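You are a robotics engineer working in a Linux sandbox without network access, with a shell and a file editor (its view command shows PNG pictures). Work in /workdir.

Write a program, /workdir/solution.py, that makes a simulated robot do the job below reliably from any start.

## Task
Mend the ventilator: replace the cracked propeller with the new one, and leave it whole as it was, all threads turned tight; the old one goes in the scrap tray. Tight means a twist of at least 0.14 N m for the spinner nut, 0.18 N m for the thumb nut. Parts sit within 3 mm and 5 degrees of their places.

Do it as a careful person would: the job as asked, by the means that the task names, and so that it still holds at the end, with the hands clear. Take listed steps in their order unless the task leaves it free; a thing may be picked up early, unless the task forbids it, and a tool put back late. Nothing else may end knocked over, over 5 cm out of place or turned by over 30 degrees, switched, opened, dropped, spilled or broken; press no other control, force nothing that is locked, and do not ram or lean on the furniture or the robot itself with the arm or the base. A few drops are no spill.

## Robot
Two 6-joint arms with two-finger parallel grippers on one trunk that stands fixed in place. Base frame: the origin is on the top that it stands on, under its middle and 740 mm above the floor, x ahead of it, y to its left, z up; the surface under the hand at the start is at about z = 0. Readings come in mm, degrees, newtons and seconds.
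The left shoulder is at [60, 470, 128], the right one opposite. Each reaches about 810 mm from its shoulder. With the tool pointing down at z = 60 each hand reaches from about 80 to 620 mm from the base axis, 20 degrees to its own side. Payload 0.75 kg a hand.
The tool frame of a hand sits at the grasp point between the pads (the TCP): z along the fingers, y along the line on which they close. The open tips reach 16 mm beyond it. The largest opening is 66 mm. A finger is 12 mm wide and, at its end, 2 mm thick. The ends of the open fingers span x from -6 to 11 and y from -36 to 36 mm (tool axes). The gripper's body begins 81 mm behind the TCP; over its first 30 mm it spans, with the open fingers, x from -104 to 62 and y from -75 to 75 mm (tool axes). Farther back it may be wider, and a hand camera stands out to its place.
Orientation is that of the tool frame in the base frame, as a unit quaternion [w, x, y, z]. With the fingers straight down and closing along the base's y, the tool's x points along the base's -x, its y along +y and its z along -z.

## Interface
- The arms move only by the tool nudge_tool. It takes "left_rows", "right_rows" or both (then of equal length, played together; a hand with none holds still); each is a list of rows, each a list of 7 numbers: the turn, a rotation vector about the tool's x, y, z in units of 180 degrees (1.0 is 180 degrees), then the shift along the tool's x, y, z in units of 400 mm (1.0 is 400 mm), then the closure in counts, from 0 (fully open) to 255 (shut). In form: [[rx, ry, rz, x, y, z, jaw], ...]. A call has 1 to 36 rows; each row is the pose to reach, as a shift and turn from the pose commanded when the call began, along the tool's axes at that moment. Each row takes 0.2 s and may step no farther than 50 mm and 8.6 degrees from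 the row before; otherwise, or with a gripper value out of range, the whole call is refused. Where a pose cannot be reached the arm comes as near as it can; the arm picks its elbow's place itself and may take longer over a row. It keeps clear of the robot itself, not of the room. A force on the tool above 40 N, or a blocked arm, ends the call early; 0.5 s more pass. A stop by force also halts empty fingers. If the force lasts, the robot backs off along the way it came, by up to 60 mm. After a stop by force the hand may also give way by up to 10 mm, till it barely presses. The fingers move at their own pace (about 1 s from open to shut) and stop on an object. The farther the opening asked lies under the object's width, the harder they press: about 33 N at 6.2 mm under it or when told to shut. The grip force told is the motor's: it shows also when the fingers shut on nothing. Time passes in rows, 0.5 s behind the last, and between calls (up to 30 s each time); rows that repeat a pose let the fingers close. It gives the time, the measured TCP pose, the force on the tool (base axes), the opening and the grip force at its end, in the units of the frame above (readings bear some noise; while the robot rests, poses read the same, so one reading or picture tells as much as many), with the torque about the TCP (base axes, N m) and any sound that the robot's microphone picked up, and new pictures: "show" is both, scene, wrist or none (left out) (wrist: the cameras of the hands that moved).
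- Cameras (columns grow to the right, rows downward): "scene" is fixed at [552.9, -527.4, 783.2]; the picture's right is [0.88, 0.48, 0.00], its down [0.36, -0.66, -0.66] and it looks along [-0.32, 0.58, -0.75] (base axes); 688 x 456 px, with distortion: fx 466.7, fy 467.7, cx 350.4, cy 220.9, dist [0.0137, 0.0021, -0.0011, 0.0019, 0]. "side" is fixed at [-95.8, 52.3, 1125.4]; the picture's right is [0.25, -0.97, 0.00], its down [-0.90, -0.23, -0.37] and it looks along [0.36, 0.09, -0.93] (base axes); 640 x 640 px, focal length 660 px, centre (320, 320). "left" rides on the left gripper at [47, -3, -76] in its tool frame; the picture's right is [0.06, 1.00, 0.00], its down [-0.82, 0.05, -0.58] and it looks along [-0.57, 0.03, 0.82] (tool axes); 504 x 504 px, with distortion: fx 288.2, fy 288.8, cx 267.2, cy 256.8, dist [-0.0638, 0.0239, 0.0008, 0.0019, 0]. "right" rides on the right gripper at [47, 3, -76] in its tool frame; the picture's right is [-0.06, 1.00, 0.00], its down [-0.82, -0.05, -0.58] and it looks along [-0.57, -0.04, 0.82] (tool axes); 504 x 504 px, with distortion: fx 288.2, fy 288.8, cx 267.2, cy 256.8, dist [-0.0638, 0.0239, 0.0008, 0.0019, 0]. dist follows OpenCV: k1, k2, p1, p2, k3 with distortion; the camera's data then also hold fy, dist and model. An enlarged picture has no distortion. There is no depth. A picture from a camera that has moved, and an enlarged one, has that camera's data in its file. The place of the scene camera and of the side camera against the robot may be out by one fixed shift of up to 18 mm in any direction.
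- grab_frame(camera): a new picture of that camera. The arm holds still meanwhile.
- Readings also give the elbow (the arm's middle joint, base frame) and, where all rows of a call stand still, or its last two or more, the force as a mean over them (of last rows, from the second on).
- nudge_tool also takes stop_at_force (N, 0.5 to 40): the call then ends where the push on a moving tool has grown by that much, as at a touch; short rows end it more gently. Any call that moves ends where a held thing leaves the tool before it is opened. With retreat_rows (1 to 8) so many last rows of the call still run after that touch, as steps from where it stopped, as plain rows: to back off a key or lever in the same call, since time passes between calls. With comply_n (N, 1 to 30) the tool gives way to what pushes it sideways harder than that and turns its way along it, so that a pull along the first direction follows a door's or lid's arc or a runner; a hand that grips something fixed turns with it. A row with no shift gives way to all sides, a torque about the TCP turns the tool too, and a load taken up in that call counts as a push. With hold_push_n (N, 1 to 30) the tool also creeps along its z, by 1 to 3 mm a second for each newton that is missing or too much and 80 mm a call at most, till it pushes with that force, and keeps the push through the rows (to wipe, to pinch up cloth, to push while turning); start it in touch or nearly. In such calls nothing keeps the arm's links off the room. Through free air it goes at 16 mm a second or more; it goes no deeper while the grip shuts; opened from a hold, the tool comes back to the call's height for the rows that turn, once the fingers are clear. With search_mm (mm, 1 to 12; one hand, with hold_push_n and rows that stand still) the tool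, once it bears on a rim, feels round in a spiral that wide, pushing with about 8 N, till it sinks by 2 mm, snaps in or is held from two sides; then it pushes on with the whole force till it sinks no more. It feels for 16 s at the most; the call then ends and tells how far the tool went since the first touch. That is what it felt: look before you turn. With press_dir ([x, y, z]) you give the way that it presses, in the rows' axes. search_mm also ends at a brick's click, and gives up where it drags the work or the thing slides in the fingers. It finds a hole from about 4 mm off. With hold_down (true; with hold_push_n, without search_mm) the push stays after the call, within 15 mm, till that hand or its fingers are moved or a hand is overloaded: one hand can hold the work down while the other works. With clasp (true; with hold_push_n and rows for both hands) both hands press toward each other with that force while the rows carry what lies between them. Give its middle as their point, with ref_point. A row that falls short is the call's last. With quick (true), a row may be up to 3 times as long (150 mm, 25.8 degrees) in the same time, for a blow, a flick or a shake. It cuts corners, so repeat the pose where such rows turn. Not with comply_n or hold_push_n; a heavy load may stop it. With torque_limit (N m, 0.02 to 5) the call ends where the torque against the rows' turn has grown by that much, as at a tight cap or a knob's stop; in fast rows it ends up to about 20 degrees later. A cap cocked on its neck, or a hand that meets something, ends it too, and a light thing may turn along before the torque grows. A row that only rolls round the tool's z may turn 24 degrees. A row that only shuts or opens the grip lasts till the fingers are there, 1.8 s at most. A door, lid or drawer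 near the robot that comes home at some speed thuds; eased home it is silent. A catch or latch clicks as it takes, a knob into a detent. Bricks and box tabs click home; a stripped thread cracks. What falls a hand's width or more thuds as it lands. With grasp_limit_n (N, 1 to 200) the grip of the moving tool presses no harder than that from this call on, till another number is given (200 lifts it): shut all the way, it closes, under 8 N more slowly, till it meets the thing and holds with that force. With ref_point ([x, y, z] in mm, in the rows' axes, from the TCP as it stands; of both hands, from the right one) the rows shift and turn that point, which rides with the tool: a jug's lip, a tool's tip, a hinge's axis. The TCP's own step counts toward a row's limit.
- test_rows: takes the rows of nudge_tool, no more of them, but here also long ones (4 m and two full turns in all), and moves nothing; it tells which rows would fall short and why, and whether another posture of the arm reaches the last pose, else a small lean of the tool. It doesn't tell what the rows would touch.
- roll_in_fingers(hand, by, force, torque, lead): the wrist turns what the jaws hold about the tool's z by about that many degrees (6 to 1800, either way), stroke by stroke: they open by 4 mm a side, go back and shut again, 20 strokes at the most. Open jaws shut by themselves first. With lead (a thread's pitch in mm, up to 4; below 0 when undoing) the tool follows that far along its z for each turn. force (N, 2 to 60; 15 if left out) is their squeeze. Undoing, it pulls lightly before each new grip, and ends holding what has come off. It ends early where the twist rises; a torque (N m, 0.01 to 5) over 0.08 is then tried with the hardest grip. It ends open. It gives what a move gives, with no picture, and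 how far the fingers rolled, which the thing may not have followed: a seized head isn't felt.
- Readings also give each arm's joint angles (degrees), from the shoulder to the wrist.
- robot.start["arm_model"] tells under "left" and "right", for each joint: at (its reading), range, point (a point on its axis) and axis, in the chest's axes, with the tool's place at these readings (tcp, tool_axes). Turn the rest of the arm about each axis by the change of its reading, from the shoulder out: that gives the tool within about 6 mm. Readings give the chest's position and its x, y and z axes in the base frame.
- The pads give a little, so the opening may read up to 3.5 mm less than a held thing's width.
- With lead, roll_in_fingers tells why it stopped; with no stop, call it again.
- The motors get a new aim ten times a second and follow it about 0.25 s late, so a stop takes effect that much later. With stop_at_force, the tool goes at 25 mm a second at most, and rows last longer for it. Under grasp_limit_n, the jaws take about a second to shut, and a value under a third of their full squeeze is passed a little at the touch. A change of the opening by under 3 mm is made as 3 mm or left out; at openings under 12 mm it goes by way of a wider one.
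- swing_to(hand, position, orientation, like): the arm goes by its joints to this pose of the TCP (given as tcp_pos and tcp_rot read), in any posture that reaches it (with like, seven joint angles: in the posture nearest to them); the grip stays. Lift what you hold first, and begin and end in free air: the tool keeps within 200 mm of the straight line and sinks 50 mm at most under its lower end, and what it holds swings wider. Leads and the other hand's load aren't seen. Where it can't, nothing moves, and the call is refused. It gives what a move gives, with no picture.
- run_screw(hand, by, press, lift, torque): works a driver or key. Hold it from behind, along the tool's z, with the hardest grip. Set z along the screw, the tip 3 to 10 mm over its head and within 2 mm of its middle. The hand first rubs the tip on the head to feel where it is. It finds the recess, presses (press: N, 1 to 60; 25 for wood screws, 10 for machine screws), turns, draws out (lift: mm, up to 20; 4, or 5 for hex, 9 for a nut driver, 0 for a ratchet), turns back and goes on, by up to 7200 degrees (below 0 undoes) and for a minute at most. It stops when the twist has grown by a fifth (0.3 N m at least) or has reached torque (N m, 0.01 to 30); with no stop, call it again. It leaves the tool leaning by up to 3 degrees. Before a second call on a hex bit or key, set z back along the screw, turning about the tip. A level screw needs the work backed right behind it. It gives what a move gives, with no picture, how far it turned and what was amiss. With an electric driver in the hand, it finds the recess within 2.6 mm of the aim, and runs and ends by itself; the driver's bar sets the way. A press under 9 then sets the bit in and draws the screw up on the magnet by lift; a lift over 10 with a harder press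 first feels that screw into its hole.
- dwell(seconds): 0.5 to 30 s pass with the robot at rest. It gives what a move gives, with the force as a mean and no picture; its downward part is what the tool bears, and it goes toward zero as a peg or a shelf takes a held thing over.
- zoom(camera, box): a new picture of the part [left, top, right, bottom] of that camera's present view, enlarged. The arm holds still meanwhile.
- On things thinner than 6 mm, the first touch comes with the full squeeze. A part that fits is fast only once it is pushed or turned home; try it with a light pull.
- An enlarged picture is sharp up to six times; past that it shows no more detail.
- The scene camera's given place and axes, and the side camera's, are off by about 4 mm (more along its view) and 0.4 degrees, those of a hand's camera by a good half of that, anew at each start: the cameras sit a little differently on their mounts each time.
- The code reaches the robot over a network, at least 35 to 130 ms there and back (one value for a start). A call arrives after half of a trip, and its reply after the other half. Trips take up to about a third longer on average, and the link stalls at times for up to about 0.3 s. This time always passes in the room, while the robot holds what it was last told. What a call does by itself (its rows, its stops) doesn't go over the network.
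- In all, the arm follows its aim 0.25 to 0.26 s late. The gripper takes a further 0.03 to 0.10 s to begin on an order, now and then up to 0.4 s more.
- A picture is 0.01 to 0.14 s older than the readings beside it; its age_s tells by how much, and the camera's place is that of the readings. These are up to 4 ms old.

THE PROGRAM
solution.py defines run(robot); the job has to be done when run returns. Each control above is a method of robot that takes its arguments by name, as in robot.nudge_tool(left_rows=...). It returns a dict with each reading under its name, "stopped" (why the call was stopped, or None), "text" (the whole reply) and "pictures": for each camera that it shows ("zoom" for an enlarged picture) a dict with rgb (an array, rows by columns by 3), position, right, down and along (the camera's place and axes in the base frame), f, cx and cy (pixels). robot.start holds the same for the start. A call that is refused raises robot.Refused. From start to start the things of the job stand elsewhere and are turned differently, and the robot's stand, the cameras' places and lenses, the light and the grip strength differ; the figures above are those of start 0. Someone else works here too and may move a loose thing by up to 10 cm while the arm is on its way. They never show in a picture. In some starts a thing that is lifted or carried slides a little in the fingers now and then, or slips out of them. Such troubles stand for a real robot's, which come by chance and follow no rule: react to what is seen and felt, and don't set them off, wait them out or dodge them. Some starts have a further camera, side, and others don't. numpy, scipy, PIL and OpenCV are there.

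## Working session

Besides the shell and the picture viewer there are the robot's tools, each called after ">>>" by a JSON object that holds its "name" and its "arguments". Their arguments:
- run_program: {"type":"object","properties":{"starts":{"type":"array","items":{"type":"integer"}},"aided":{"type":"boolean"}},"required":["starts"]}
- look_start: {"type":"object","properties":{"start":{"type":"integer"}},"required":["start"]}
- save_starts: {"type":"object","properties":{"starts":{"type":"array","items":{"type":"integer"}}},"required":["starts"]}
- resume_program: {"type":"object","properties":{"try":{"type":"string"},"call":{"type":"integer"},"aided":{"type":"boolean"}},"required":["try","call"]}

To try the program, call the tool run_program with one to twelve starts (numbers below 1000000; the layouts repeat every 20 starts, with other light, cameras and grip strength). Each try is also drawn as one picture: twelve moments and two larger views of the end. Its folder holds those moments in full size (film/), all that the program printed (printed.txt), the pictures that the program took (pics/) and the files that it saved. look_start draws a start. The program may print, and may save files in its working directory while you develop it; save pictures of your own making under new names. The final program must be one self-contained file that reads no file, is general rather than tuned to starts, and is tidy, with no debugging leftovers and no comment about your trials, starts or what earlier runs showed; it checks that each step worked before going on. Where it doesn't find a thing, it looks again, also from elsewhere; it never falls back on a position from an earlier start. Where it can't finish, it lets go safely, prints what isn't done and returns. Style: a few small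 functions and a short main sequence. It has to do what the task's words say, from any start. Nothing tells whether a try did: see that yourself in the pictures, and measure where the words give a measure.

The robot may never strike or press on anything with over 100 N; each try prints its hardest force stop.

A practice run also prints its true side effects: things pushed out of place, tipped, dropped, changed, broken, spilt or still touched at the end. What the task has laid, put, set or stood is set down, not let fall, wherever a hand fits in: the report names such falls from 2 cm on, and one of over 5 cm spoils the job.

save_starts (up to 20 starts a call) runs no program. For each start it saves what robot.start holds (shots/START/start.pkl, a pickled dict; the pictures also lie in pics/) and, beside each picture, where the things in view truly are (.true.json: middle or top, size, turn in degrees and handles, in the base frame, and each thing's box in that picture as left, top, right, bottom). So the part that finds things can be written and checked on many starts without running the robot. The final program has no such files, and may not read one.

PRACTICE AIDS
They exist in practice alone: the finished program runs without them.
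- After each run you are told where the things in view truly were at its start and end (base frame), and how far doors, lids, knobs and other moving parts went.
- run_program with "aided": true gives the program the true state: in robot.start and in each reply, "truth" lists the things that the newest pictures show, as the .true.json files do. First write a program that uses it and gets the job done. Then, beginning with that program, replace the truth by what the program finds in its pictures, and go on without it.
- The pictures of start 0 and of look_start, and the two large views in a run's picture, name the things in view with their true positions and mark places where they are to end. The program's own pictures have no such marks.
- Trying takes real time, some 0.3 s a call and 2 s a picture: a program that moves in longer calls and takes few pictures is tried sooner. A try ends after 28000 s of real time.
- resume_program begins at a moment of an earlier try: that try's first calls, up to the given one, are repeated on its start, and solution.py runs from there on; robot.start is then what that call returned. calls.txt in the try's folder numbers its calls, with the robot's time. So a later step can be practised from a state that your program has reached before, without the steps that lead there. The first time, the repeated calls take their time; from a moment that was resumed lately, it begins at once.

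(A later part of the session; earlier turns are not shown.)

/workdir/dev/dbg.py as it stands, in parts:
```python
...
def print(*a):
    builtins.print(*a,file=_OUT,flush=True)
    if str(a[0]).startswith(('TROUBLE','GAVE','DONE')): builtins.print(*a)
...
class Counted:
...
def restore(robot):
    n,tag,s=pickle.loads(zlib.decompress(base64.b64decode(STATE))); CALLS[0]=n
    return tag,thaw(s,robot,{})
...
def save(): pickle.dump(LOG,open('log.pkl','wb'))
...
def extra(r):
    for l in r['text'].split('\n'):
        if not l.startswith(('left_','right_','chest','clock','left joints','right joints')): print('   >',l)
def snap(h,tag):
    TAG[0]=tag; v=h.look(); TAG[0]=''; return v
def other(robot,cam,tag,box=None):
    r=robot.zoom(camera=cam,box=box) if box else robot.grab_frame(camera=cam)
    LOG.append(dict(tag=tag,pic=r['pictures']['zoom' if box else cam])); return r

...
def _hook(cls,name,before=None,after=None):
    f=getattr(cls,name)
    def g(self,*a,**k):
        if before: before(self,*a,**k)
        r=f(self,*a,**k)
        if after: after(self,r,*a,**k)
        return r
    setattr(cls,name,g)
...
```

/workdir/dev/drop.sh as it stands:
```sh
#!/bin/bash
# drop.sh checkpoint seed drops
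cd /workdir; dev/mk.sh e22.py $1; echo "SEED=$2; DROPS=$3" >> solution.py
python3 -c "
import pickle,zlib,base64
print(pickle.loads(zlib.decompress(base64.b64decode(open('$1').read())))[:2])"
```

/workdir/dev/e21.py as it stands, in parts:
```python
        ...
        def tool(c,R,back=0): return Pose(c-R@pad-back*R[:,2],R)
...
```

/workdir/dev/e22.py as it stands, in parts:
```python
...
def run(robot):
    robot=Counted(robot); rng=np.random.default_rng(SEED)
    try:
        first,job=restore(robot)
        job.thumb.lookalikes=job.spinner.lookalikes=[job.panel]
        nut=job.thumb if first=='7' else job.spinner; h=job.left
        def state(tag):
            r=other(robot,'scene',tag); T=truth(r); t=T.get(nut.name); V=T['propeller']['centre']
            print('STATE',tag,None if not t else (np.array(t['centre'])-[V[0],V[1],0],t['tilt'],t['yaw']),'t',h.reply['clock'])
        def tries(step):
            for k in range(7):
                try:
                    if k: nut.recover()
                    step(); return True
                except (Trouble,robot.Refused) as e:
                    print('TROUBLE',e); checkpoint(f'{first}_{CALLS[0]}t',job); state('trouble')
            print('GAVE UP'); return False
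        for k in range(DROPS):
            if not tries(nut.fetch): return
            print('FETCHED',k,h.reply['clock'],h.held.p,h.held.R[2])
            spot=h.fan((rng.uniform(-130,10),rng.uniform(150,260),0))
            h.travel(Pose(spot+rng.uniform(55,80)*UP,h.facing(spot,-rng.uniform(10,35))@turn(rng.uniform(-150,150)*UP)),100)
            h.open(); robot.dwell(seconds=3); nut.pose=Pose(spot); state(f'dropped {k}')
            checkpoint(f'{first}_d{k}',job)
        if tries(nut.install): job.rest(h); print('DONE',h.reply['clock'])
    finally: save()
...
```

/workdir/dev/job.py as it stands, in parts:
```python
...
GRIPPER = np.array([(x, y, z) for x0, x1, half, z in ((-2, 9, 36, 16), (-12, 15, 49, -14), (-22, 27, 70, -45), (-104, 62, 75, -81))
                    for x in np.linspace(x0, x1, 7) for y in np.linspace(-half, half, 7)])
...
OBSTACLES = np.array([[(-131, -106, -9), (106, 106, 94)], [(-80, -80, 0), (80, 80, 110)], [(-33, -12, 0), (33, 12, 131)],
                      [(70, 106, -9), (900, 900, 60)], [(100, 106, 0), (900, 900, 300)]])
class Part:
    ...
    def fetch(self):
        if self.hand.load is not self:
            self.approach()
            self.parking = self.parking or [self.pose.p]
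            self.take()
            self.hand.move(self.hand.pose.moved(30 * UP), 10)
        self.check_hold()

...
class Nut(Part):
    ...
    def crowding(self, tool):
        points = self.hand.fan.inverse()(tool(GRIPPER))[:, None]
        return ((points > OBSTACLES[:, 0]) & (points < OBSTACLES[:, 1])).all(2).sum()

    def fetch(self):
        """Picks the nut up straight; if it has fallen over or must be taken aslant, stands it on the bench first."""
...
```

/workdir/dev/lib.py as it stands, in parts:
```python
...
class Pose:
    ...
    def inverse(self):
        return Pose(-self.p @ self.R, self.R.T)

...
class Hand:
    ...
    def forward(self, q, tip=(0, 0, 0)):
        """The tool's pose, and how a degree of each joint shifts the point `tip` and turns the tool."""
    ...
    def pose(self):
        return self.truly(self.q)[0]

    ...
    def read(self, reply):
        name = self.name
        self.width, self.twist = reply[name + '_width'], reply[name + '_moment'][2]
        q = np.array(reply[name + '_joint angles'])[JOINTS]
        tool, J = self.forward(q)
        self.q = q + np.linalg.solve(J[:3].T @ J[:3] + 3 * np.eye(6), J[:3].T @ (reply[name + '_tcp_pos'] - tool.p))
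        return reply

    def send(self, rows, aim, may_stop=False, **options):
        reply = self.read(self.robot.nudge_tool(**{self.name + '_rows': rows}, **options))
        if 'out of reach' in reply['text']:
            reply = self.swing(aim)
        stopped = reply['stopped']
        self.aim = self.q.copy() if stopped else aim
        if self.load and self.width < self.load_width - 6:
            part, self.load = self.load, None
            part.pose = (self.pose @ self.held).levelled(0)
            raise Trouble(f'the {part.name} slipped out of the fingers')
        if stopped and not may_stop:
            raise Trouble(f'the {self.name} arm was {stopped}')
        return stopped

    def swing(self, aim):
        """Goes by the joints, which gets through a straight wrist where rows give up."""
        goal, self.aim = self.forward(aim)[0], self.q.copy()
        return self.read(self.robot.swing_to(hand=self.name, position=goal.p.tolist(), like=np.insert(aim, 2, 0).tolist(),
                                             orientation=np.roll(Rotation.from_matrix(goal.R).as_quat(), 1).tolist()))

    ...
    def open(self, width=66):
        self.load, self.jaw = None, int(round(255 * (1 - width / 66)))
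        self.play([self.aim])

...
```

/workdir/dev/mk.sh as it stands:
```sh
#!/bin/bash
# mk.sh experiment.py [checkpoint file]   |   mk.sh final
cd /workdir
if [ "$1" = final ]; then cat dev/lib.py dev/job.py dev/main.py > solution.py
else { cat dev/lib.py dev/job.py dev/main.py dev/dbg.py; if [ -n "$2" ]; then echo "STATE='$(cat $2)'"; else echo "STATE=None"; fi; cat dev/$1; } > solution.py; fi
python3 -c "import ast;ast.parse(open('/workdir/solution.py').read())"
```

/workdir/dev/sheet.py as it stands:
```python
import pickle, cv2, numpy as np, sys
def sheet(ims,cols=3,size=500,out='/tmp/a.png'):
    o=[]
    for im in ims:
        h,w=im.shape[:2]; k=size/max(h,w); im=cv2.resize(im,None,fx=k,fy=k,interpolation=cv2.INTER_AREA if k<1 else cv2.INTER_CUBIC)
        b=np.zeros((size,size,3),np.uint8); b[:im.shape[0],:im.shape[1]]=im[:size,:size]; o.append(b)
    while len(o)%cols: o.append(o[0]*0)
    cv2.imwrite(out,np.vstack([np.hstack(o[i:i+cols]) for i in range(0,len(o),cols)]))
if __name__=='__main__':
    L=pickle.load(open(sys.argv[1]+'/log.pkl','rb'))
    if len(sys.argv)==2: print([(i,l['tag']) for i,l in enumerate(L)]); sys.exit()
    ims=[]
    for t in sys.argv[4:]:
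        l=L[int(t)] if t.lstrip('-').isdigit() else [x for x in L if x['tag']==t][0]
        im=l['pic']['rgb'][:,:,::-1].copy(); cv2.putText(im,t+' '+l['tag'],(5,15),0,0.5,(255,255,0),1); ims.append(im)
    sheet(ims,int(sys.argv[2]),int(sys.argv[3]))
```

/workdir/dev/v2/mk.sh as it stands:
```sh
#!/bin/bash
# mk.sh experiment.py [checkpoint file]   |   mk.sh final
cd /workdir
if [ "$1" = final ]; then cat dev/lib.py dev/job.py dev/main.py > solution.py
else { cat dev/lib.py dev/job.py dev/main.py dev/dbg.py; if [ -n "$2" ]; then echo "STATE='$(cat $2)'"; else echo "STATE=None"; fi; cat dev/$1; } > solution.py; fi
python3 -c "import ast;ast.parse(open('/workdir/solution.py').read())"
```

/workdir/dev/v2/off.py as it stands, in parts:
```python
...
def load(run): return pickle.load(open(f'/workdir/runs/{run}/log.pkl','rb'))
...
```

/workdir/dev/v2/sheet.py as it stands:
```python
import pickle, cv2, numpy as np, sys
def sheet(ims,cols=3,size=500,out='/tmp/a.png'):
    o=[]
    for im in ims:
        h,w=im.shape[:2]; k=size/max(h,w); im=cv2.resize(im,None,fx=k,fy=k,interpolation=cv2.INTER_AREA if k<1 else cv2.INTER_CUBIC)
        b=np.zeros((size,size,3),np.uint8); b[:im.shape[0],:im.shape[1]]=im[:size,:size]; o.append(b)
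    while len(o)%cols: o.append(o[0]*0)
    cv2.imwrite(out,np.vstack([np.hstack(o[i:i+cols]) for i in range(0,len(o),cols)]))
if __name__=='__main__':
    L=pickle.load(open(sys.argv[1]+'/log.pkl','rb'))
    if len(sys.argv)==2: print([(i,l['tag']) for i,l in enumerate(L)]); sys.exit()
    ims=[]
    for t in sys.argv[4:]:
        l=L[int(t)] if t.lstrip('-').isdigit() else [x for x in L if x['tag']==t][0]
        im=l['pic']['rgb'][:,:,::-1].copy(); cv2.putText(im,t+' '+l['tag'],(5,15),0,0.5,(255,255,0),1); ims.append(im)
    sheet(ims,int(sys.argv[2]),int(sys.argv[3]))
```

```bash
cd /workdir && cut -c1-220 runs/044_start4/dbg.txt | head -90; python3 -c "
import pickle,numpy as np
s=pickle.load(open('shots/4/start.pkl','rb')); m=s['arm_model']['left']
for k in m: print(k,np.round(m[k],2).tolist())"
```

```text
  l move t=608.8 c345 to [112.67 255.2  200.  ] miss [-4.75  0.68  2.05] rot [-1.09 -0.48  0.07] F [-1.2  1.5 -1.7] w 66.0 
   find #0 THUMB_NUT [121.45 225.23  20.  ] rot [ 108.22 -143.83    0.  ] moved [ 1.65 -0.83 20.  ] hits 70 0.72 truth [126.0, 229.0] foot 0.0 tilt 0 yaw 146.0
  l move t=614.0 c348 to [121.45 225.23 160.  ] miss [-1.19 -1.36 -0.15] rot [-0.16  0.18 -0.09] F [-0.5 -1.7  0.1] w 66.0 
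  l move t=616.0 c349 to [121.45 225.23  91.  ] miss [ 1.11 -2.16  1.09] rot [-0.04  0.    0.06] F [ 0.1 -1.5  0.9] w 66.0 
   find #1 THUMB_NUT [119.95 225.65  -0.  ] rot [  -0.      0.   -106.08] moved [-1.5   0.42 -0.  ] hits 70 0.75 truth [126.0, 229.0] foot 0.0 tilt 0 yaw 146.0
  l move t=618.5 c351 to [119.95 225.65  51.  ] miss [-0.74 -0.36  0.  ] rot [-0.17 -0.02  0.05] F [-1.3  1.6 -1.5] w 66.0 
   find #2 THUMB_NUT [119.83 225.92  -0.  ] rot [   0.      0.   -106.08] moved [-0.12  0.26 -0.  ] hits 87 0.95 truth [126.0, 229.0] foot 0.0 tilt 0 yaw 146.0
  TAKE thumb nut [-94.43 178.66  11.  ] top [-0. -0.  1.] tool z [ 0.  0. -1.] y [-0.02 -1.    0.  ]
  l move t=622.5 c354 to [119.83 225.92  21.  ] miss [-2.13 -0.28  0.64] rot [-0.18  0.04 -0.17] F [-1.5  4.3 -2.2] w 41.0 
  l trim c355 miss [-0.45  0.14  0.55]
  l close thumb nut w 25.2 g 32.5 held [ 0.43 -0.06 21.53]
  l move t=626.6 c357 to [119.41 225.94  51.53] miss [0.61 0.93 0.5 ] rot [-0.21 -0.1   0.  ] F [ 0.  -1.6  0.1] w 25.2 
  HOLD #3 thumb nut moved [-0.1  -0.19  0.01] tilt 0.2 at [120.38 226.58  30.52] truth [127.0, 230.0] foot 30.0 tilt 0
FETCHED 0 626.6 [ 0.34  0.14 21.52] [ 0.  0. -1.]
  l move t=628.6 c359 to [120.01 226.87 100.  ] miss [ 0.62 -0.15  1.25] rot [ 0.03 -0.    0.02] F [ 0.6 -1.5  0.5] w 25.2 
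  l roll -163 t=630.6 q6 63.3 a-q -0.83 Mz -0.02 p [119.62 226.62 101.16] F [ 0.  -2.5  1.3] w 25.2 
  l move t=633.6 c361 to [157.3  301.14 100.  ] miss [-2.9   0.26 -2.1 ] rot [-0.58  0.98  0.19] F [-1.1 -1.1 -1.7] w 25.2 
  l move t=635.4 c362 to [157.3  301.14  58.6 ] miss [-2.29  0.86 -1.66] rot [-0.04  0.86  0.09] F [ 0.3  0.3 -2.1] w 25.2 
STATE dropped 0 (array([-115.,  257.,   12.]), 48, 49.0) t 636.7
CHECKPOINT 7_d0 call 365
  l move t=643.5 c367 to [155.21 301.   160.  ] miss [-0.6  -0.15  2.06] rot [-0.19  0.    0.73] F [ 1.5 -2.9  0.3] w 65.8 
  l move t=647.9 c368 to [147.42 219.46 200.  ] miss [2.7  1.09 0.48] rot [ 0.43 -0.64  0.05] F [ 0.3 -3.6  1. ] w 65.8 
   find #5 THUMB_NUT NONE truth [106.0, 306.0] foot -8.0 tilt 48 yaw 49.0
  l move t=651.6 c370 to [187.58 323.74 200.  ] miss [-2.59  2.65  0.24] rot [0.07 0.26 0.07] F [ 1.2 -0.8  1.2] w 65.8 
   find #6 THUMB_NUT [102.56 311.48   5.18] rot [ 40.63  32.98 -95.71] moved [-104.74   10.35    5.18] hits 100 1.00 truth [106.0, 306.0] foot -8.0 tilt 48 yaw 49.0
  l move t=657.4 c373 to [102.56 311.48 160.  ] miss [-0.59 -1.78  2.29] rot [-0.4  -0.79  0.18] F [ 0.3 -0.8 -0.3] w 65.8 
  l move t=659.4 c374 to [102.56 311.48  91.  ] miss [-1.12 -1.53 -0.15] rot [-0.11 -0.22  0.01] F [-1.8  1.8  0. ] w 65.8 
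   find #7 THUMB_NUT [102.94 310.39   5.18] rot [ 40.82  32.84 -96.18] moved [ 0.38 -1.1   5.18] hits 93 0.93 truth [106.0, 306.0] foot -8.0 tilt 48 yaw 49.0
  l move t=662.3 c376 to [101.44 309.95 160.  ] miss [-1.11 -1.12 -1.28] rot [-0.2  -0.2   0.09] F [ 0.1  1.3 -1.6] w 65.8 
  l move t=666.8 c377 to [101.24 302.66 160.  ] miss [ 0.32 -1.    0.89] rot [-0.12 -0.25  0.28] F [ 0.3 -0.9  0.7] w 65.8 
  l move t=669.2 c378 to [101.24 302.66  52.82] miss [ 0.18 -0.38  1.32] rot [ 0.08 -0.01  0.1 ] F [0.9 2.8 0.4] w 65.8 
   find #8 THUMB_NUT [102.36 310.6    5.18] rot [ 40.69  32.93 -95.86] moved [-0.58  0.22  0.  ] hits 59 0.97 truth [106.0, 306.0] foot -8.0 tilt 48 yaw 49.0
  TAKE thumb nut [-114.96  255.24   12.82] top [-0.15 -0.7   0.69] tool z [ 0.  0. -1.] y [ 0.98 -0.21  0.  ]
  l move t=673.2 c381 to [100.71 302.86  22.82] miss [-0.5   0.25 -0.61] rot [ 0.08 -0.15  0.02] F [ 0.4  3.8 -2.1] w 40.8 
  l trim c381 miss [-0.48  0.27 -0.61]
  l close thumb nut w 26.2 g 33.2 held [ 7.64  0.01 17.2 ]
  l move t=676.3 c383 to [100.73 303.13  52.38] miss [ 0.98 -1.87  0.55] rot [ 0.12  0.04 -0.2 ] F [ 1.5 -3.8 -0.2] w 26.2 
  HOLD #9 thumb nut moved [-0.23 -0.22  0.17] tilt 46.1 at [103.13 308.54  35.92] truth [107.0, 304.0] foot 23.0 tilt 48
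  TURN_OVER tilt 0 top [-0.15 -0.7   0.69]
  l move t=679.0 c385 to [101.72 301.26 160.  ] miss [-0.26  1.05 -0.9 ] rot [ 0.02 -0.04 -0.26] F [ 1.6 -2.8 -0.6] w 26.2 
  l roll 139 t=680.9 q6 -159.0 a-q -3.04 Mz 0.01 p [101.87 302.31 159.12] F [1.  0.9 0. ] w 26.2 
  l move t=683.5 c387 to [205.48 249.75 160.  ] miss [ 1.86  2.52 -0.  ] rot [-0.6   0.36 -0.02] F [ 0.8 -1.  -0.4] w 26.2 
  l move t=685.8 c388 to [205.48 249.75  47.2 ] miss [ 0.    4.1  -1.33] rot [0.22 0.4  0.06] F [-2.3  3.4 -2.6] w 26.2 
  l move t=688.2 c389 to [205.48 249.75  19.2 ] miss [1.14 0.38 2.28] rot [ 0.07  0.03 -0.05] F [ 0.5  1.4 19.2] w 26.2 PRESS
  l move t=691.9 c392 to [207.06 250.3   56.5 ] miss [ 2.17  0.15 -1.67] rot [ 0.16  0.19 -0.41] F [ 3.  -3.4  1.2] w 40.2 
  l move t=695.5 c394 to [209.12 250.58 160.  ] miss [0.39 2.08 0.84] rot [0.11 0.01 0.11] F [ 1.1 -0.8  0.1] w 66.0 
  l move t=699.4 c396 to [195.2  269.91 200.  ] miss [-0.8   0.4   0.31] rot [-0.07 -0.1   0.01] F [ 0.6 -1.9  1.5] w 66.0 
   find #10 THUMB_NUT [212.61 247.8    5.18] rot [-53.92  21.76 127.02] moved [0.62 2.75 0.72] hits 106 1.00 truth [213.0, 256.0] foot -7.0 tilt 50 yaw -73.0
  l move t=704.5 c399 to [212.61 247.8  160.  ] miss [1.16 2.16 0.  ] rot [0.17 0.23 0.2 ] F [ 0.2  0.6 -0.6] w 66.0 
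  l move t=706.5 c400 to [212.61 247.8   91.  ] miss [-0.29  0.67 -0.67] rot [-0.02 -0.13  0.13] F [ 0.4  0.3 -0.9] w 66.0 
   find #11 THUMB_NUT [212.26 246.65   5.18] rot [-52.92  22.77 124.67] moved [-0.35 -1.16  5.18] hits 80 0.82 truth [213.0, 256.0] foot -7.0 tilt 50 yaw -73.0
  l move t=709.3 c402 to [212.32 248.47 160.  ] miss [ 1.21 -1.14 -1.35] rot [-0.1  -0.07 -0.08] F [ 0.  -0.6 -1.2] w 66.0 
  l move t=712.4 c403 to [195.63 268.97 160.  ] miss [-1.92  0.61  1.87] rot [ 0.16 -0.6   0.27] F [-0.8 -0.6 -0.9] w 66.0 
  l move t=714.8 c404 to [195.63 268.97  47.46] miss [-0.22 -3.24 -0.4 ] rot [ 0.46 -0.29  0.23] F [ 3.3 -3.2 -4.1] w 66.0 
   find #12 THUMB_NUT [211.24 246.96   5.18] rot [-52.59  23.09 123.9 ] moved [-1.02  0.31 -0.  ] hits 89 0.93 truth [213.0, 256.0] foot -7.0 tilt 50 yaw -73.0
  TAKE thumb nut [ -8.88 207.1   12.82] top [-0.49  0.53  0.69] tool z [ 0.28 -0.42 -0.87] y [-0.59 -0.79  0.19]
  l move t=719.0 c407 to [203.1  256.93  21.48] miss [ 0.37 -0.25  0.6 ] rot [ 0.11 -0.47  0.55] F [-0.1  0.6 -2.5] w 41.0 
  l trim c407 miss [ 0.48 -0.21  0.61]
  l close thumb nut w 25.2 g 32.8 held [ 2.19  0.08 20.88]
  l move t=722.1 c409 to [203.57 256.59  52.18] miss [1.49 0.55 0.27] rot [ 0.2  -0.01  0.79] F [ 0.9 -0.7  1.4] w 25.2 
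  HOLD #13 thumb nut moved [ 0.37 -0.59 -0.67] tilt 45.9 at [213.23 247.09  34.75] truth [215.0, 257.0] foot 23.0 tilt 48
  TURN_OVER tilt 30 top [-0.49  0.52  0.7 ]
  l roll -157 t=724.4 q6 12.3 a-q -6.23 Mz 0.08 p [205.57 257.28  52.6 ] F [ 3.3 -2.7  0.5] w 25.2 
  l move t=726.5 c412 to [202.53 253.85  60.  ] miss [ 0.89 -0.11  1.54] rot [-0.75  0.58  0.59] F [ 0.2 -0.5 -0.1] w 25.2 
  l move t=728.1 c413 to [202.53 253.85  46.66] miss [-1.39  2.07 -0.41] rot [-0.08  0.26  0.49] F [-0.7  2.6 -1.7] w 25.2 
  l move t=730.5 c414 to [202.53 253.85  18.66] miss [ 1.08 -1.16  2.33] rot [-0.43 -0.25  0.4 ] F [-0.7  3.4 13.1] w 25.2 PRESS
  l move t=734.3 c417 to [204.39 252.78  56.01] miss [ 1.01 -0.67  1.06] rot [-0.21  0.49  0.23] F [ 1.  -1.6 -1.3] w 40.2 
  l move t=737.9 c419 to [205.4  252.11 160.  ] miss [-0.07  1.99 -0.57] rot [-0.17  0.    0.18] F [-0.3 -0.2  0.3] w 66.0 
  l move t=740.0 c420 to [189.46 274.48 200.  ] miss [ 0.34  0.32 -0.16] rot [-0.55  0.36 -0.14] F [-0.3  1.  -1.1] w 66.0 
   find #14 THUMB_NUT [207.52 249.75  20.  ] rot [104.82 146.33  -0.  ] moved [ 1.49  0.28 20.57] hits 75 0.74 truth [212.0, 254.0] foot 0.0 tilt 0 yaw 89.0
  l move t=745.3 c423 to [207.52 249.75 160.  ] miss [-0.14  0.64 -0.45] rot [-0.01  0.23  0.02] F [-0.1  0.4 -1.1] w 66.0 
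  l move t=747.3 c424 to [207.52 249.75  91.  ] miss [-0.4  -0.42 -0.17] rot [-0.14  0.24 -0.3 ] F [-1.  -0.1  0.5] w 66.0 
   find #15 THUMB_NUT [205.71 249.46  -0.  ] rot [  0.    -0.   108.77] moved [-1.8  -0.29 -0.  ] hits 68 0.73 truth [212.0, 254.0] foot 0.0 tilt 0 yaw 89.0
  l move t=749.8 c426 to [205.71 249.46  51.  ] miss [-0.06 -1.34 -1.06] rot [-0.12  0.08  0.12] F [ 0.1 -0.9 -0.7] w 66.0 
   find #16 THUMB_NUT [206.08 249.54  -0.  ] rot [ -0.     0.   108.77] moved [ 0.36  0.08 -0.  ] hits 82 0.88 truth [212.0, 254.0] foot 0.0 tilt 0 yaw 89.0
  TAKE thumb nut [ -8.63 203.86  11.  ] top [-0.  0.  1.] tool z [ 0.  0. -1.] y [-0.02 -1.    0.  ]
  l move t=754.0 c429 to [206.08 249.54  21.  ] miss [-0.22 -0.8  -0.02] rot [-0.03 -0.    0.04] F [-0.2  1.7  0.5] w 41.0 
  l trim c430 miss [-0.2  -0.02  0.08]
  l close thumb nut w 26.2 g 33.4 held [ 0.11 -0.1  21.17]
  l move t=758.3 c432 to [205.99 249.4   51.17] miss [ 0.07 -0.88 -1.75] rot [ 0.24  0.08 -0.08] F [-0.3  0.2 -3.1] w 26.2 
  HOLD #17 thumb nut moved [-0.08 -0.27 -0.1 ] tilt 0.2 at [206.04 248.48  28.16] truth [212.0, 253.0] foot 28.0 tilt 1
FETCHED 1 758.3 [ 0.03  0.17 21.27] [ 0.  0. -1.]
  l move t=760.5 c434 to [206.06 248.52 100.  ] miss [-0.48  0.1   0.68] rot [0.4  0.16 0.06] F [ 2.4 -4.5 -0.4] w 26.2 
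  l roll -267 t=763.5 q6 148.1 a-q -0.33 Mz 0.02 p [206.7  248.42 100.75] F [ 1.4 -2.5  0.9] w 26.2 
  l move t=765.9 c436 to [144.67 287.86 100.  ] miss [-1.22 -1.4   1.36] rot [-0.7   0.44 -0.2 ] F [-2.7  3.2 -3.1] w 26.2 
  l move t=767.7 c437 to [144.67 287.86  65.23] miss [ 0.48 -0.9   0.41] rot [-0.18  0.2  -0.1 ] F [-0.6 -1.   0.2] w 26.2 
STATE dropped 1 (array([-71., 247.,  10.]), 0, 0.0) t 769.0
CHECKPOINT 7_d1 call 440
  l move t=775.6 c442 to [145.31 286.55 160.  ] miss [ 0.99 -1.4  -2.  ] rot [-0.05 -0.17  0.58] F [ 1.1 -1.3 -2. ] w 66.0 
  l move t=779.8 c444 to [132.03 315.07 200.  ] miss [-1.92  1.02  0.84] rot [ 0.2  -0.38  0.31] F [ 1.5 -1.   1.3] w 66.0 
at [61.24, 25.99, 0.0, 44.0, 0.12, 110.73, 61.14]
range [[-175.0, 175.0], [-104.0, 70.0], [0.0, 0.0], [2.0, 178.0], [-175.0, 175.0], [-105.0, 126.0], [-175.0, 175.0]]
point [[60.0, 470.0, -48.0], [60.0, 470.0, 0.0], [60.0, 470.0, 0.0], [149.0, 307.8, 243.6], [239.5, 143.1, 312.0], [284.7, 60.7, 346.2], [283.9, 61.8, 241.5]]
axis [[0.0, 0.0, -1.0], [0.88, 0.48, 0.0], [0.0, 0.0, 0.0], [0.88, 0.48, 0.0], [-0.45, 0.82, -0.34], [0.88, 0.48, -0.0], [0.01, -0.01, 1.0]]Traceback (most recent call last):
  File "<string>", line 4, in <module>
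    for k in m: print(k,np.round(m[k],2).tolist())
                        ~~~~~~~~^^^^^^^^
    return _wrapfunc(a, 'round', decimals=decimals, out=out)
    return _wrapit(obj, method, *args, **kwds)
    result = getattr(arr, method)(*args, **kwds)
numpy._core._exceptions._UFuncOutputCastingError: Cannot cast ufunc 'multiply' output from dtype('float64') to dtype('bool') with casting rule 'same_kind'
```

```bash
cd /workdir && cut -c1-220 runs/044_start4/dbg.txt | sed -n 91,140p; tail -n 75 runs/044_start4/calls.txt | head -40
```

```text
   find #19 THUMB_NUT [145.9  292.39  20.  ] rot [  0. 180.  -0.] moved [ 1.23  4.53 20.  ] hits 70 0.72 truth [150.0, 296.0] foot 0.0 tilt 0 yaw 0.0
  l move t=784.8 c447 to [145.9  292.39 160.  ] miss [-0.08  2.68 -0.4 ] rot [-0.21 -0.09  0.08] F [-0.8  4.  -3.2] w 66.0 
  l move t=786.8 c448 to [145.9  292.39  91.  ] miss [-0.02 -1.83 -0.76] rot [ 0.36 -0.1   0.22] F [ 1.7 -1.9  1.3] w 66.0 
   find #20 THUMB_NUT [144.51 292.77  -0.  ] rot [   0.    0. -180.] moved [-1.39  0.39 -0.  ] hits 69 0.74 truth [150.0, 296.0] foot 0.0 tilt 0 yaw 0.0
  l move t=789.4 c450 to [144.51 292.77  51.  ] miss [-0.32 -1.09  0.84] rot [-0.02 -0.11 -0.18] F [ 0.7 -0.5  0.4] w 66.0 
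   find #21 THUMB_NUT [144.67 292.87  -0.  ] rot [   0.    0. -180.] moved [ 0.15  0.1  -0.  ] hits 89 0.96 truth [150.0, 296.0] foot 0.0 tilt 0 yaw 0.0
  TAKE thumb nut [-70.83 246.06  11.  ] top [-0. -0.  1.] tool z [ 0.  0. -1.] y [-0.02 -1.    0.  ]
  l move t=793.7 c453 to [144.67 292.87  21.  ] miss [-0.02 -1.78 -0.84] rot [ 0.12 -0.01 -0.01] F [ 1.  -0.3  0.1] w 41.0 
  l trim c458 miss [-0.2  -0.03 -0.65]
  l close thumb nut w 25.2 g 33.0 held [ 0.56 -0.13 20.31]
  l move t=802.5 c460 to [144.2  292.61  50.31] miss [ 0.04 -0.11  0.63] rot [0.11 0.   0.11] F [ 2.  -3.4 -0.3] w 25.2 
  HOLD #22 thumb nut moved [-0.15 -0.37 -0.21] tilt 0.1 at [144.55 292.43  30.42] truth [150.0, 296.0] foot 31.0 tilt 1
FETCHED 2 802.5 [ 0.42  0.24 20.52] [ 0.   -0.01 -1.  ]
  l move t=804.6 c462 to [144.23 292.5  100.  ] miss [0.58 1.03 0.87] rot [ 0.13 -0.03 -0.04] F [ 2.2 -2.4 -0.2] w 25.2 
  l roll -178 t=806.8 q6 66.7 a-q -1.64 Mz -0.04 p [145.01 293.29 100.47] F [ 1.1 -0.4  0.9] w 25.2 
  l move t=809.4 c464 to [190.3  255.17 100.  ] miss [3.28 1.52 0.56] rot [-0.88  0.85  0.22] F [-1.7  2.4 -1.7] w 25.2 
  l move t=811.2 c465 to [190.3  255.17  63.24] miss [-0.53  2.67 -1.37] rot [-0.32  0.92  0.03] F [-1.1  1.  -0.4] w 25.2 
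STATE dropped 2 (array([-133.,  273.,   13.]), 90, -118.0) t 812.4
CHECKPOINT 7_d2 call 468
  l move t=819.0 c470 to [189.94 257.24 160.  ] miss [ 1.29  0.58 -1.6 ] rot [ 0.27  0.67 -0.01] F [ 3.1 -2.6  0.3] w 65.5 
  l move t=823.1 c471 to [174.75 280.82 200.  ] miss [-1.52  2.28  1.51] rot [-0.09 -0.21  0.1 ] F [-0.6  1.4 -1.3] w 65.5 
   find #24 THUMB_NUT [ 73.17 311.05  13.35] rot [-46.83  80.89  46.83] moved [-117.13   55.88   13.35] hits 25 1.00 truth [88.0, 322.0] foot -4.0 tilt 90 yaw -118.0
  l move t=831.1 c473 to [ 73.17 311.05 160.  ] miss [-0.3  -3.33  0.47] rot [-0.12 -1.01 -0.04] F [-0.5 -1.5 -0.8] w 65.5 
  l move t=833.1 c474 to [ 73.17 311.05  91.  ] miss [-0.87 -2.31  0.64] rot [-0.09 -0.25  0.15] F [-1.2  0.8 -1. ] w 65.5 
   find #25 THUMB_NUT [ 92.37 313.8   13.35] rot [-111.27   28.35  111.27] moved [19.2   2.75 13.35] hits 35 0.59 truth [88.0, 322.0] foot -4.0 tilt 90 yaw -118.0
  l move t=835.9 c476 to [ 72.31 308.74 160.  ] miss [-0.32 -1.92  0.82] rot [-0.45 -0.28 -0.12] F [ 0.9 -2.2 -0.3] w 65.5 
  l move t=838.4 c477 to [ 82.71 319.06 160.  ] miss [-0.38  1.38 -0.61] rot [-0.01 -0.09  0.41] F [-0.7  1.1 -1.8] w 65.5 
TROUBLE it found no way there; nothing moved
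CHECKPOINT 7_479t call 479
STATE trouble (array([-133.,  273.,   13.]), 90, -118.0) t 840.4
TROUBLE it found no way there; nothing moved
CHECKPOINT 7_482t call 482
STATE trouble (array([-133.,  273.,   13.]), 90, -118.0) t 841.3
TROUBLE it found no way there; nothing moved
CHECKPOINT 7_485t call 485
STATE trouble (array([-133.,  273.,   13.]), 90, -118.0) t 842.2
TROUBLE it found no way there; nothing moved
CHECKPOINT 7_488t call 488
STATE trouble (array([-133.,  273.,   13.]), 90, -118.0) t 843.1
TROUBLE it found no way there; nothing moved
CHECKPOINT 7_491t call 491
STATE trouble (array([-133.,  273.,   13.]), 90, -118.0) t 844.1
TROUBLE it found no way there; nothing moved
CHECKPOINT 7_494t call 494
STATE trouble (array([-133.,  273.,   13.]), 90, -118.0) t 845.0
TROUBLE it found no way there; nothing moved
CHECKPOINT 7_497t call 497
STATE trouble (array([-133.,  273.,   13.]), 90, -118.0) t 845.9
GAVE UP
417 734.3 s nudge_tool
418 735.5 s nudge_tool
419 737.9 s nudge_tool
420 740.0 s nudge_tool
421 740.1 s grab_frame
422 743.3 s nudge_tool
423 745.3 s nudge_tool
424 747.3 s nudge_tool
425 747.3 s grab_frame
426 749.8 s nudge_tool
427 749.9 s grab_frame
428 751.8 s nudge_tool
429 754.0 s nudge_tool
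430 755.2 s nudge_tool
431 756.3 s nudge_tool
432 758.3 s nudge_tool
433 758.4 s grab_frame
434 760.5 s nudge_tool
435 763.5 s nudge_tool
436 765.9 s nudge_tool
437 767.7 s nudge_tool
438 769.0 s nudge_tool
439 772.6 s dwell
440 772.6 s grab_frame
441 773.4 s nudge_tool
442 775.6 s nudge_tool
443 777.4 s nudge_tool
444 779.8 s nudge_tool
445 779.8 s grab_frame
446 783.0 s nudge_tool
447 784.8 s nudge_tool
448 786.8 s nudge_tool
449 786.8 s grab_frame
450 789.4 s nudge_tool
451 789.4 s grab_frame
452 791.5 s nudge_tool
453 793.7 s nudge_tool
454 794.8 s nudge_tool
455 796.0 s nudge_tool
456 797.2 s nudge_tool
```

```bash
cd /workdir && cat > dev/e23.py <<'E'
def run(robot):
    robot=Counted(robot)
    try:
        first,job=restore(robot); h=job.left; nut=job.thumb
        def sh(r,tag):
            print(tag,'q',h.q,'aim',h.aim,'p',h.pose.p); extra(r)
        _hook(Hand,'read',after=lambda h,r,*a:sh(r,'READ') if 'reach' in r['text'] else None)
        try: nut.fetch()
        except Exception as e: print('TROUBLE',e)
        r=h.read(robot.nudge_tool(left_rows=[[0,0,0,0,0,0,0]])); sh(r,'still')
        r=h.read(robot.nudge_tool(left_rows=[[0,0,0,0,0,-0.05,0]])); sh(r,'up20')
        r=h.read(robot.nudge_tool(left_rows=[[0,0,0,0,0,-0.05,0]])); sh(r,'up20')
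        other(robot,'scene','x'); snap(h,'y')
    finally: save()
E
dev/mk.sh e23.py runs/044_start4/ck_7_d2.txt
```

```text
(no output)
```

>>> {"name": "resume_program", "arguments": {"try": "044_start4", "call": 468, "aided": true}}

```text
start 4: the program ran to its end; ended at 844 s after 17 calls; force stops 0; side effects: none; picture: runs/045_start4/film.png
truly, at the start (base frame, mm): propeller middle [121.0, -186.0, 16.0], turned -105.0 degrees; louvre panel middle [207.0, 50.0, 105.0], turned -90.0 degrees; spinner nut middle [220.0, 50.0, 83.0], turned -90.0 degrees; thumb nut middle [113.0, 50.0, 100.0], turned -90.0 degrees; cracked propeller middle [221.0, 50.0, 54.0], turned -90.0 degrees; scrap tray top [320.0, -200.0, 4.0], turned -90.0 degrees; scrap tray middle [320.0, -200.0, 15.0], turned -90.0 degrees; fan leaflet middle [456.0, 418.0, 133.0], turned -106.0 degrees
truly, at the end (base frame, mm): propeller middle [221.0, 49.0, 54.0], turned -110.0 degrees; louvre panel middle [207.0, 51.0, 105.0], turned -90.0 degrees; spinner nut middle [220.0, 50.0, 83.0], turned -26.0 degrees; thumb nut middle [88.0, 322.0, 13.0], turned -118.0 degrees; cracked propeller middle [321.0, -200.0, 20.0], turned -117.0 degrees; scrap tray top [320.0, -200.0, 4.0], turned -90.0 degrees; scrap tray middle [320.0, -200.0, 15.0], turned -90.0 degrees; fan leaflet middle [456.0, 418.0, 133.0], turned -106.0 degrees
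TROUBLE it found no way there; nothing moved
```

```bash
cd /workdir && cut -c1-520 runs/045_start4/dbg.txt; python3 dev/sheet.py runs/045_start4 4 400 0 1 2 3
```

```text
  l move t=819.0 c470 to [190.03 257.24 160.  ] miss [ 1.3   1.39 -1.8 ] rot [ 0.4   0.75 -0.05] F [ 0.5 -3.3 -0.5] w 65.5 
  l move t=823.2 c471 to [174.75 280.82 200.  ] miss [-1.62  2.31  1.49] rot [-0.07 -0.43  0.19] F [ 0.   0.4 -0.9] w 65.5 
   find #0 THUMB_NUT [ 73.13 311.1   13.35] rot [-46.17  81.15  46.17] moved [-117.17   55.93   13.35] hits 25 1.00 truth [88.0, 322.0] foot -4.0 tilt 90 yaw -118.0
  l move t=831.4 c473 to [ 73.13 311.1  160.  ] miss [-0.53 -3.32  0.68] rot [-0.38 -0.81 -0.13] F [-0.7 -0.3 -1.1] w 65.5 
  l move t=833.3 c474 to [ 73.13 311.1   91.  ] miss [-0.86 -2.8   1.05] rot [ 0.09 -0.36 -0.08] F [-1.3  0.3  0.5] w 65.5 
   find #1 THUMB_NUT [ 92.44 314.03  13.35] rot [-111.23   28.41  111.23] moved [19.32  2.93 13.35] hits 34 0.61 truth [88.0, 322.0] foot -4.0 tilt 90 yaw -118.0
  l move t=836.2 c476 to [ 72.27 308.29 160.  ] miss [-0.19 -2.05  0.53] rot [-0.29 -0.25  0.09] F [-0.4 -1.  -1. ] w 65.5 
  l move t=839.8 c478 to [ 82.79 319.3  160.  ] miss [-0.95  2.13 -0.42] rot [-0.21  0.16 -0.04] F [ 0.3 -0.2 -1.5] w 65.5 
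READ q [ 81.61 -30.96 152.23  -3.08  57.97  59.2 ] aim [ 79.91 -39.61 136.71  -3.04  82.57  56.35] p [ 82.53 318.87  60.32]
   > left hand out of reach, approached as far as the arm can: row 6 (row 6: the arm would meet the robot's body; short by 7.0 mm and 0.0 degrees)
TROUBLE it found no way there; nothing moved
still q [ 81.61 -30.96 152.32  -3.09  57.85  59.2 ] aim [ 81.61 -30.96 152.23  -3.08  57.97  59.2 ] p [ 82.53 318.99  59.93]
up20 q [ 81.91 -32.75 150.6   -3.09  62.97  59.3 ] aim [ 81.61 -30.96 152.23  -3.08  57.97  59.2 ] p [ 81.   324.23  72.64]
up20 q [ 82.42 -34.9  147.59  -2.97  68.1   59.5 ] aim [ 81.61 -30.96 152.23  -3.08  57.97  59.2 ] p [ 79.44 322.95  92.6 ]
```

View /tmp/a.png

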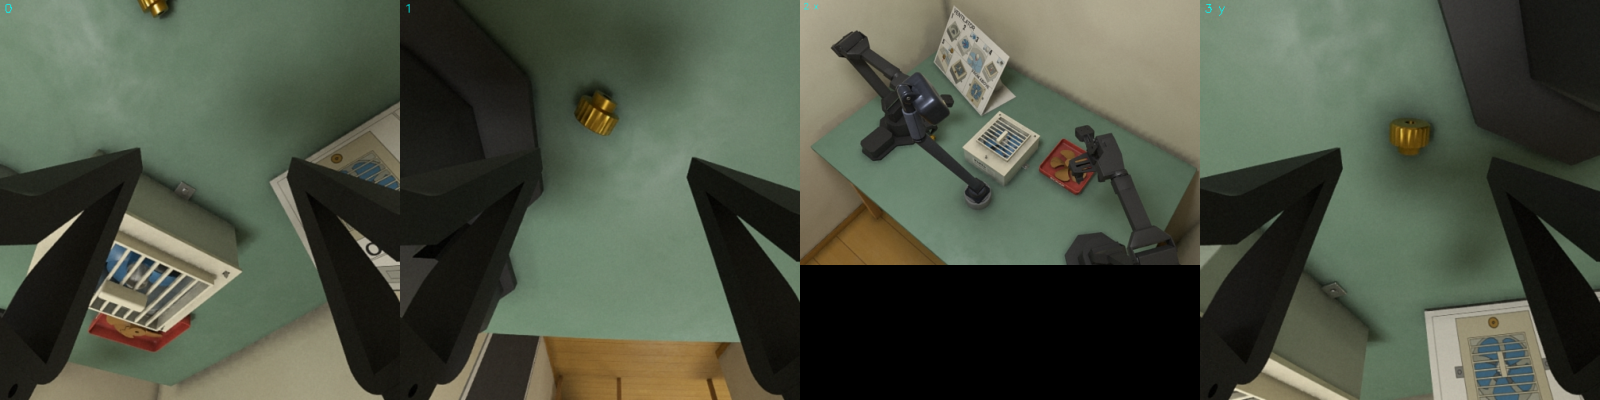

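```bash
cd /workdir && python3 - <<'E'
s=open('dev/lib.py').read()
def rep(old,new):
    global s
    assert s.count(old)==1,old
    s=s.replace(old,new)
rep('''        if 'out of reach' in reply['text']:
            reply = self.swing(aim)
        stopped = reply['stopped']
        self.aim = self.q.copy() if stopped else aim
''','''        self.aim = aim
        if 'out of reach' in reply['text'] and not reply['stopped'] and np.abs(aim - self.q).max() > 7:
            reply = self.swing(aim)
        stopped = reply['stopped']
        if stopped:
            self.aim = self.q.copy()
''')
rep('''        goal, self.aim = self.forward(aim)[0], self.q.copy()
''','''        goal = self.forward(aim)[0]
''')
open('dev/lib.py','w').write(s)
s=open('dev/job.py').read()
rep('''        points = self.hand.fan.inverse()(tool(GRIPPER))[:, None]
        return ((points > OBSTACLES[:, 0]) & (points < OBSTACLES[:, 1])).all(2).sum()
''','''        points = self.hand.fan.inverse()(tool(GRIPPER))[:, None]
        pedestal = np.linalg.norm((tool(GRIPPER) - self.hand.shoulder)[:, :2], axis=1) < 100
        return ((points > OBSTACLES[:, 0]) & (points < OBSTACLES[:, 1])).all(2).sum() + pedestal.sum()
''')
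open('dev/job.py','w').write(s)
E
grep -h -B3 -A3 "SWING" runs/03*/dbg.txt | cut -c1-200 | head -30; dev/drop.sh runs/044_start4/ck_7_d2.txt 2 6; sed -i "s/first=='7'/first[0]=='7'/; s/checkpoint(f'{first}_/checkpoint(f'{first[0]}_/g" dev/e22.py;  dev/drop.sh runs/044_start4/ck_7_d2.txt 2 6
```

```text
lean 33 q [ 49.67  -6.26 137.12  -5.39  15.     0.1 ] aim-q [-0.65  0.74 -0.37  1.34  0.03 -2.69] ["left joints allow a turn about the tool's z of: [170.0, -170.0]"]
  l move t=594.8 c339 to [297.58 196.    67.66] miss [ 0.61 -0.59  2.29] rot [-0.13 -0.5   0.44] F [ 0.4 -2.  -1.8] w 66.0 
lean 40 q [ 49.52  -7.18 142.29 -13.5    3.79   8.4 ] aim-q [ -0.66   0.7   -0.33   9.73   0.09 -11.26] ["left joints allow a turn about the tool's z of: [200.0, -180.0]"]
   >> SWING t 597.2 q [ 48.81  -6.36 146.53  -4.3   -7.39  -2.6 ] aim-q [-0.06  0.12  0.3   0.83 -0.72 -0.57] None
  l move t=597.2 c341 to [297.   196.67  66.82] miss [ 2.46 -0.41 -0.56] rot [ 1.01 -0.37 -0.69] F [ 0.3 -1.2  5. ] w 66.0 
lean 47 q [ 48.81  -6.36 146.53  -4.3   -7.39  -2.6 ] aim-q [-0.06  0.12  0.3   0.83 -0.72 -0.57] []
  l move t=599.0 c342 to [296.63 197.1   66.16] miss [-0.48  2.74 -7.86] rot [ 1.33  0.47 -0.19] F [ 0.  -0.7 -2.1] w 66.0 
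(468, '7_d2')
(468, '7_d2')
```

>>> {"name": "resume_program", "arguments": {"try": "044_start4", "call": 468, "aided": true}}

```text
start 4: the program ran to its end; ended at 1257 s after 258 calls; force stops 0; side effects: none; picture: runs/046_start4/film.png
truly, at the start (base frame, mm): propeller middle [121.0, -186.0, 16.0], turned -105.0 degrees; louvre panel middle [207.0, 50.0, 105.0], turned -90.0 degrees; spinner nut middle [220.0, 50.0, 83.0], turned -90.0 degrees; thumb nut middle [113.0, 50.0, 100.0], turned -90.0 degrees; cracked propeller middle [221.0, 50.0, 54.0], turned -90.0 degrees; scrap tray top [320.0, -200.0, 4.0], turned -90.0 degrees; scrap tray middle [320.0, -200.0, 15.0], turned -90.0 degrees; fan leaflet middle [456.0, 418.0, 133.0], turned -106.0 degrees
truly, at the end (base frame, mm): propeller middle [221.0, 49.0, 54.0], turned -110.0 degrees; louvre panel middle [207.0, 50.0, 105.0], turned -90.0 degrees; spinner nut middle [220.0, 50.0, 83.0], turned -26.0 degrees; thumb nut middle [213.0, 256.0, 12.0], turned -119.0 degrees; cracked propeller middle [321.0, -200.0, 20.0], turned -117.0 degrees; scrap tray top [320.0, -200.0, 4.0], turned -90.0 degrees; fan leaflet middle [456.0, 418.0, 133.0], turned -106.0 degrees; scrap tray middle [320.0, -200.0, 15.0], turned -90.0 degrees
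TROUBLE it found no way there; nothing moved
TROUBLE it found no way there; nothing moved
TROUBLE it found no way there; nothing moved
TROUBLE it found no way there; nothing moved
TROUBLE it found no way there; nothing moved
TROUBLE it found no way there; nothing moved
TROUBLE it found no way there; nothing moved
GAVE UP
```

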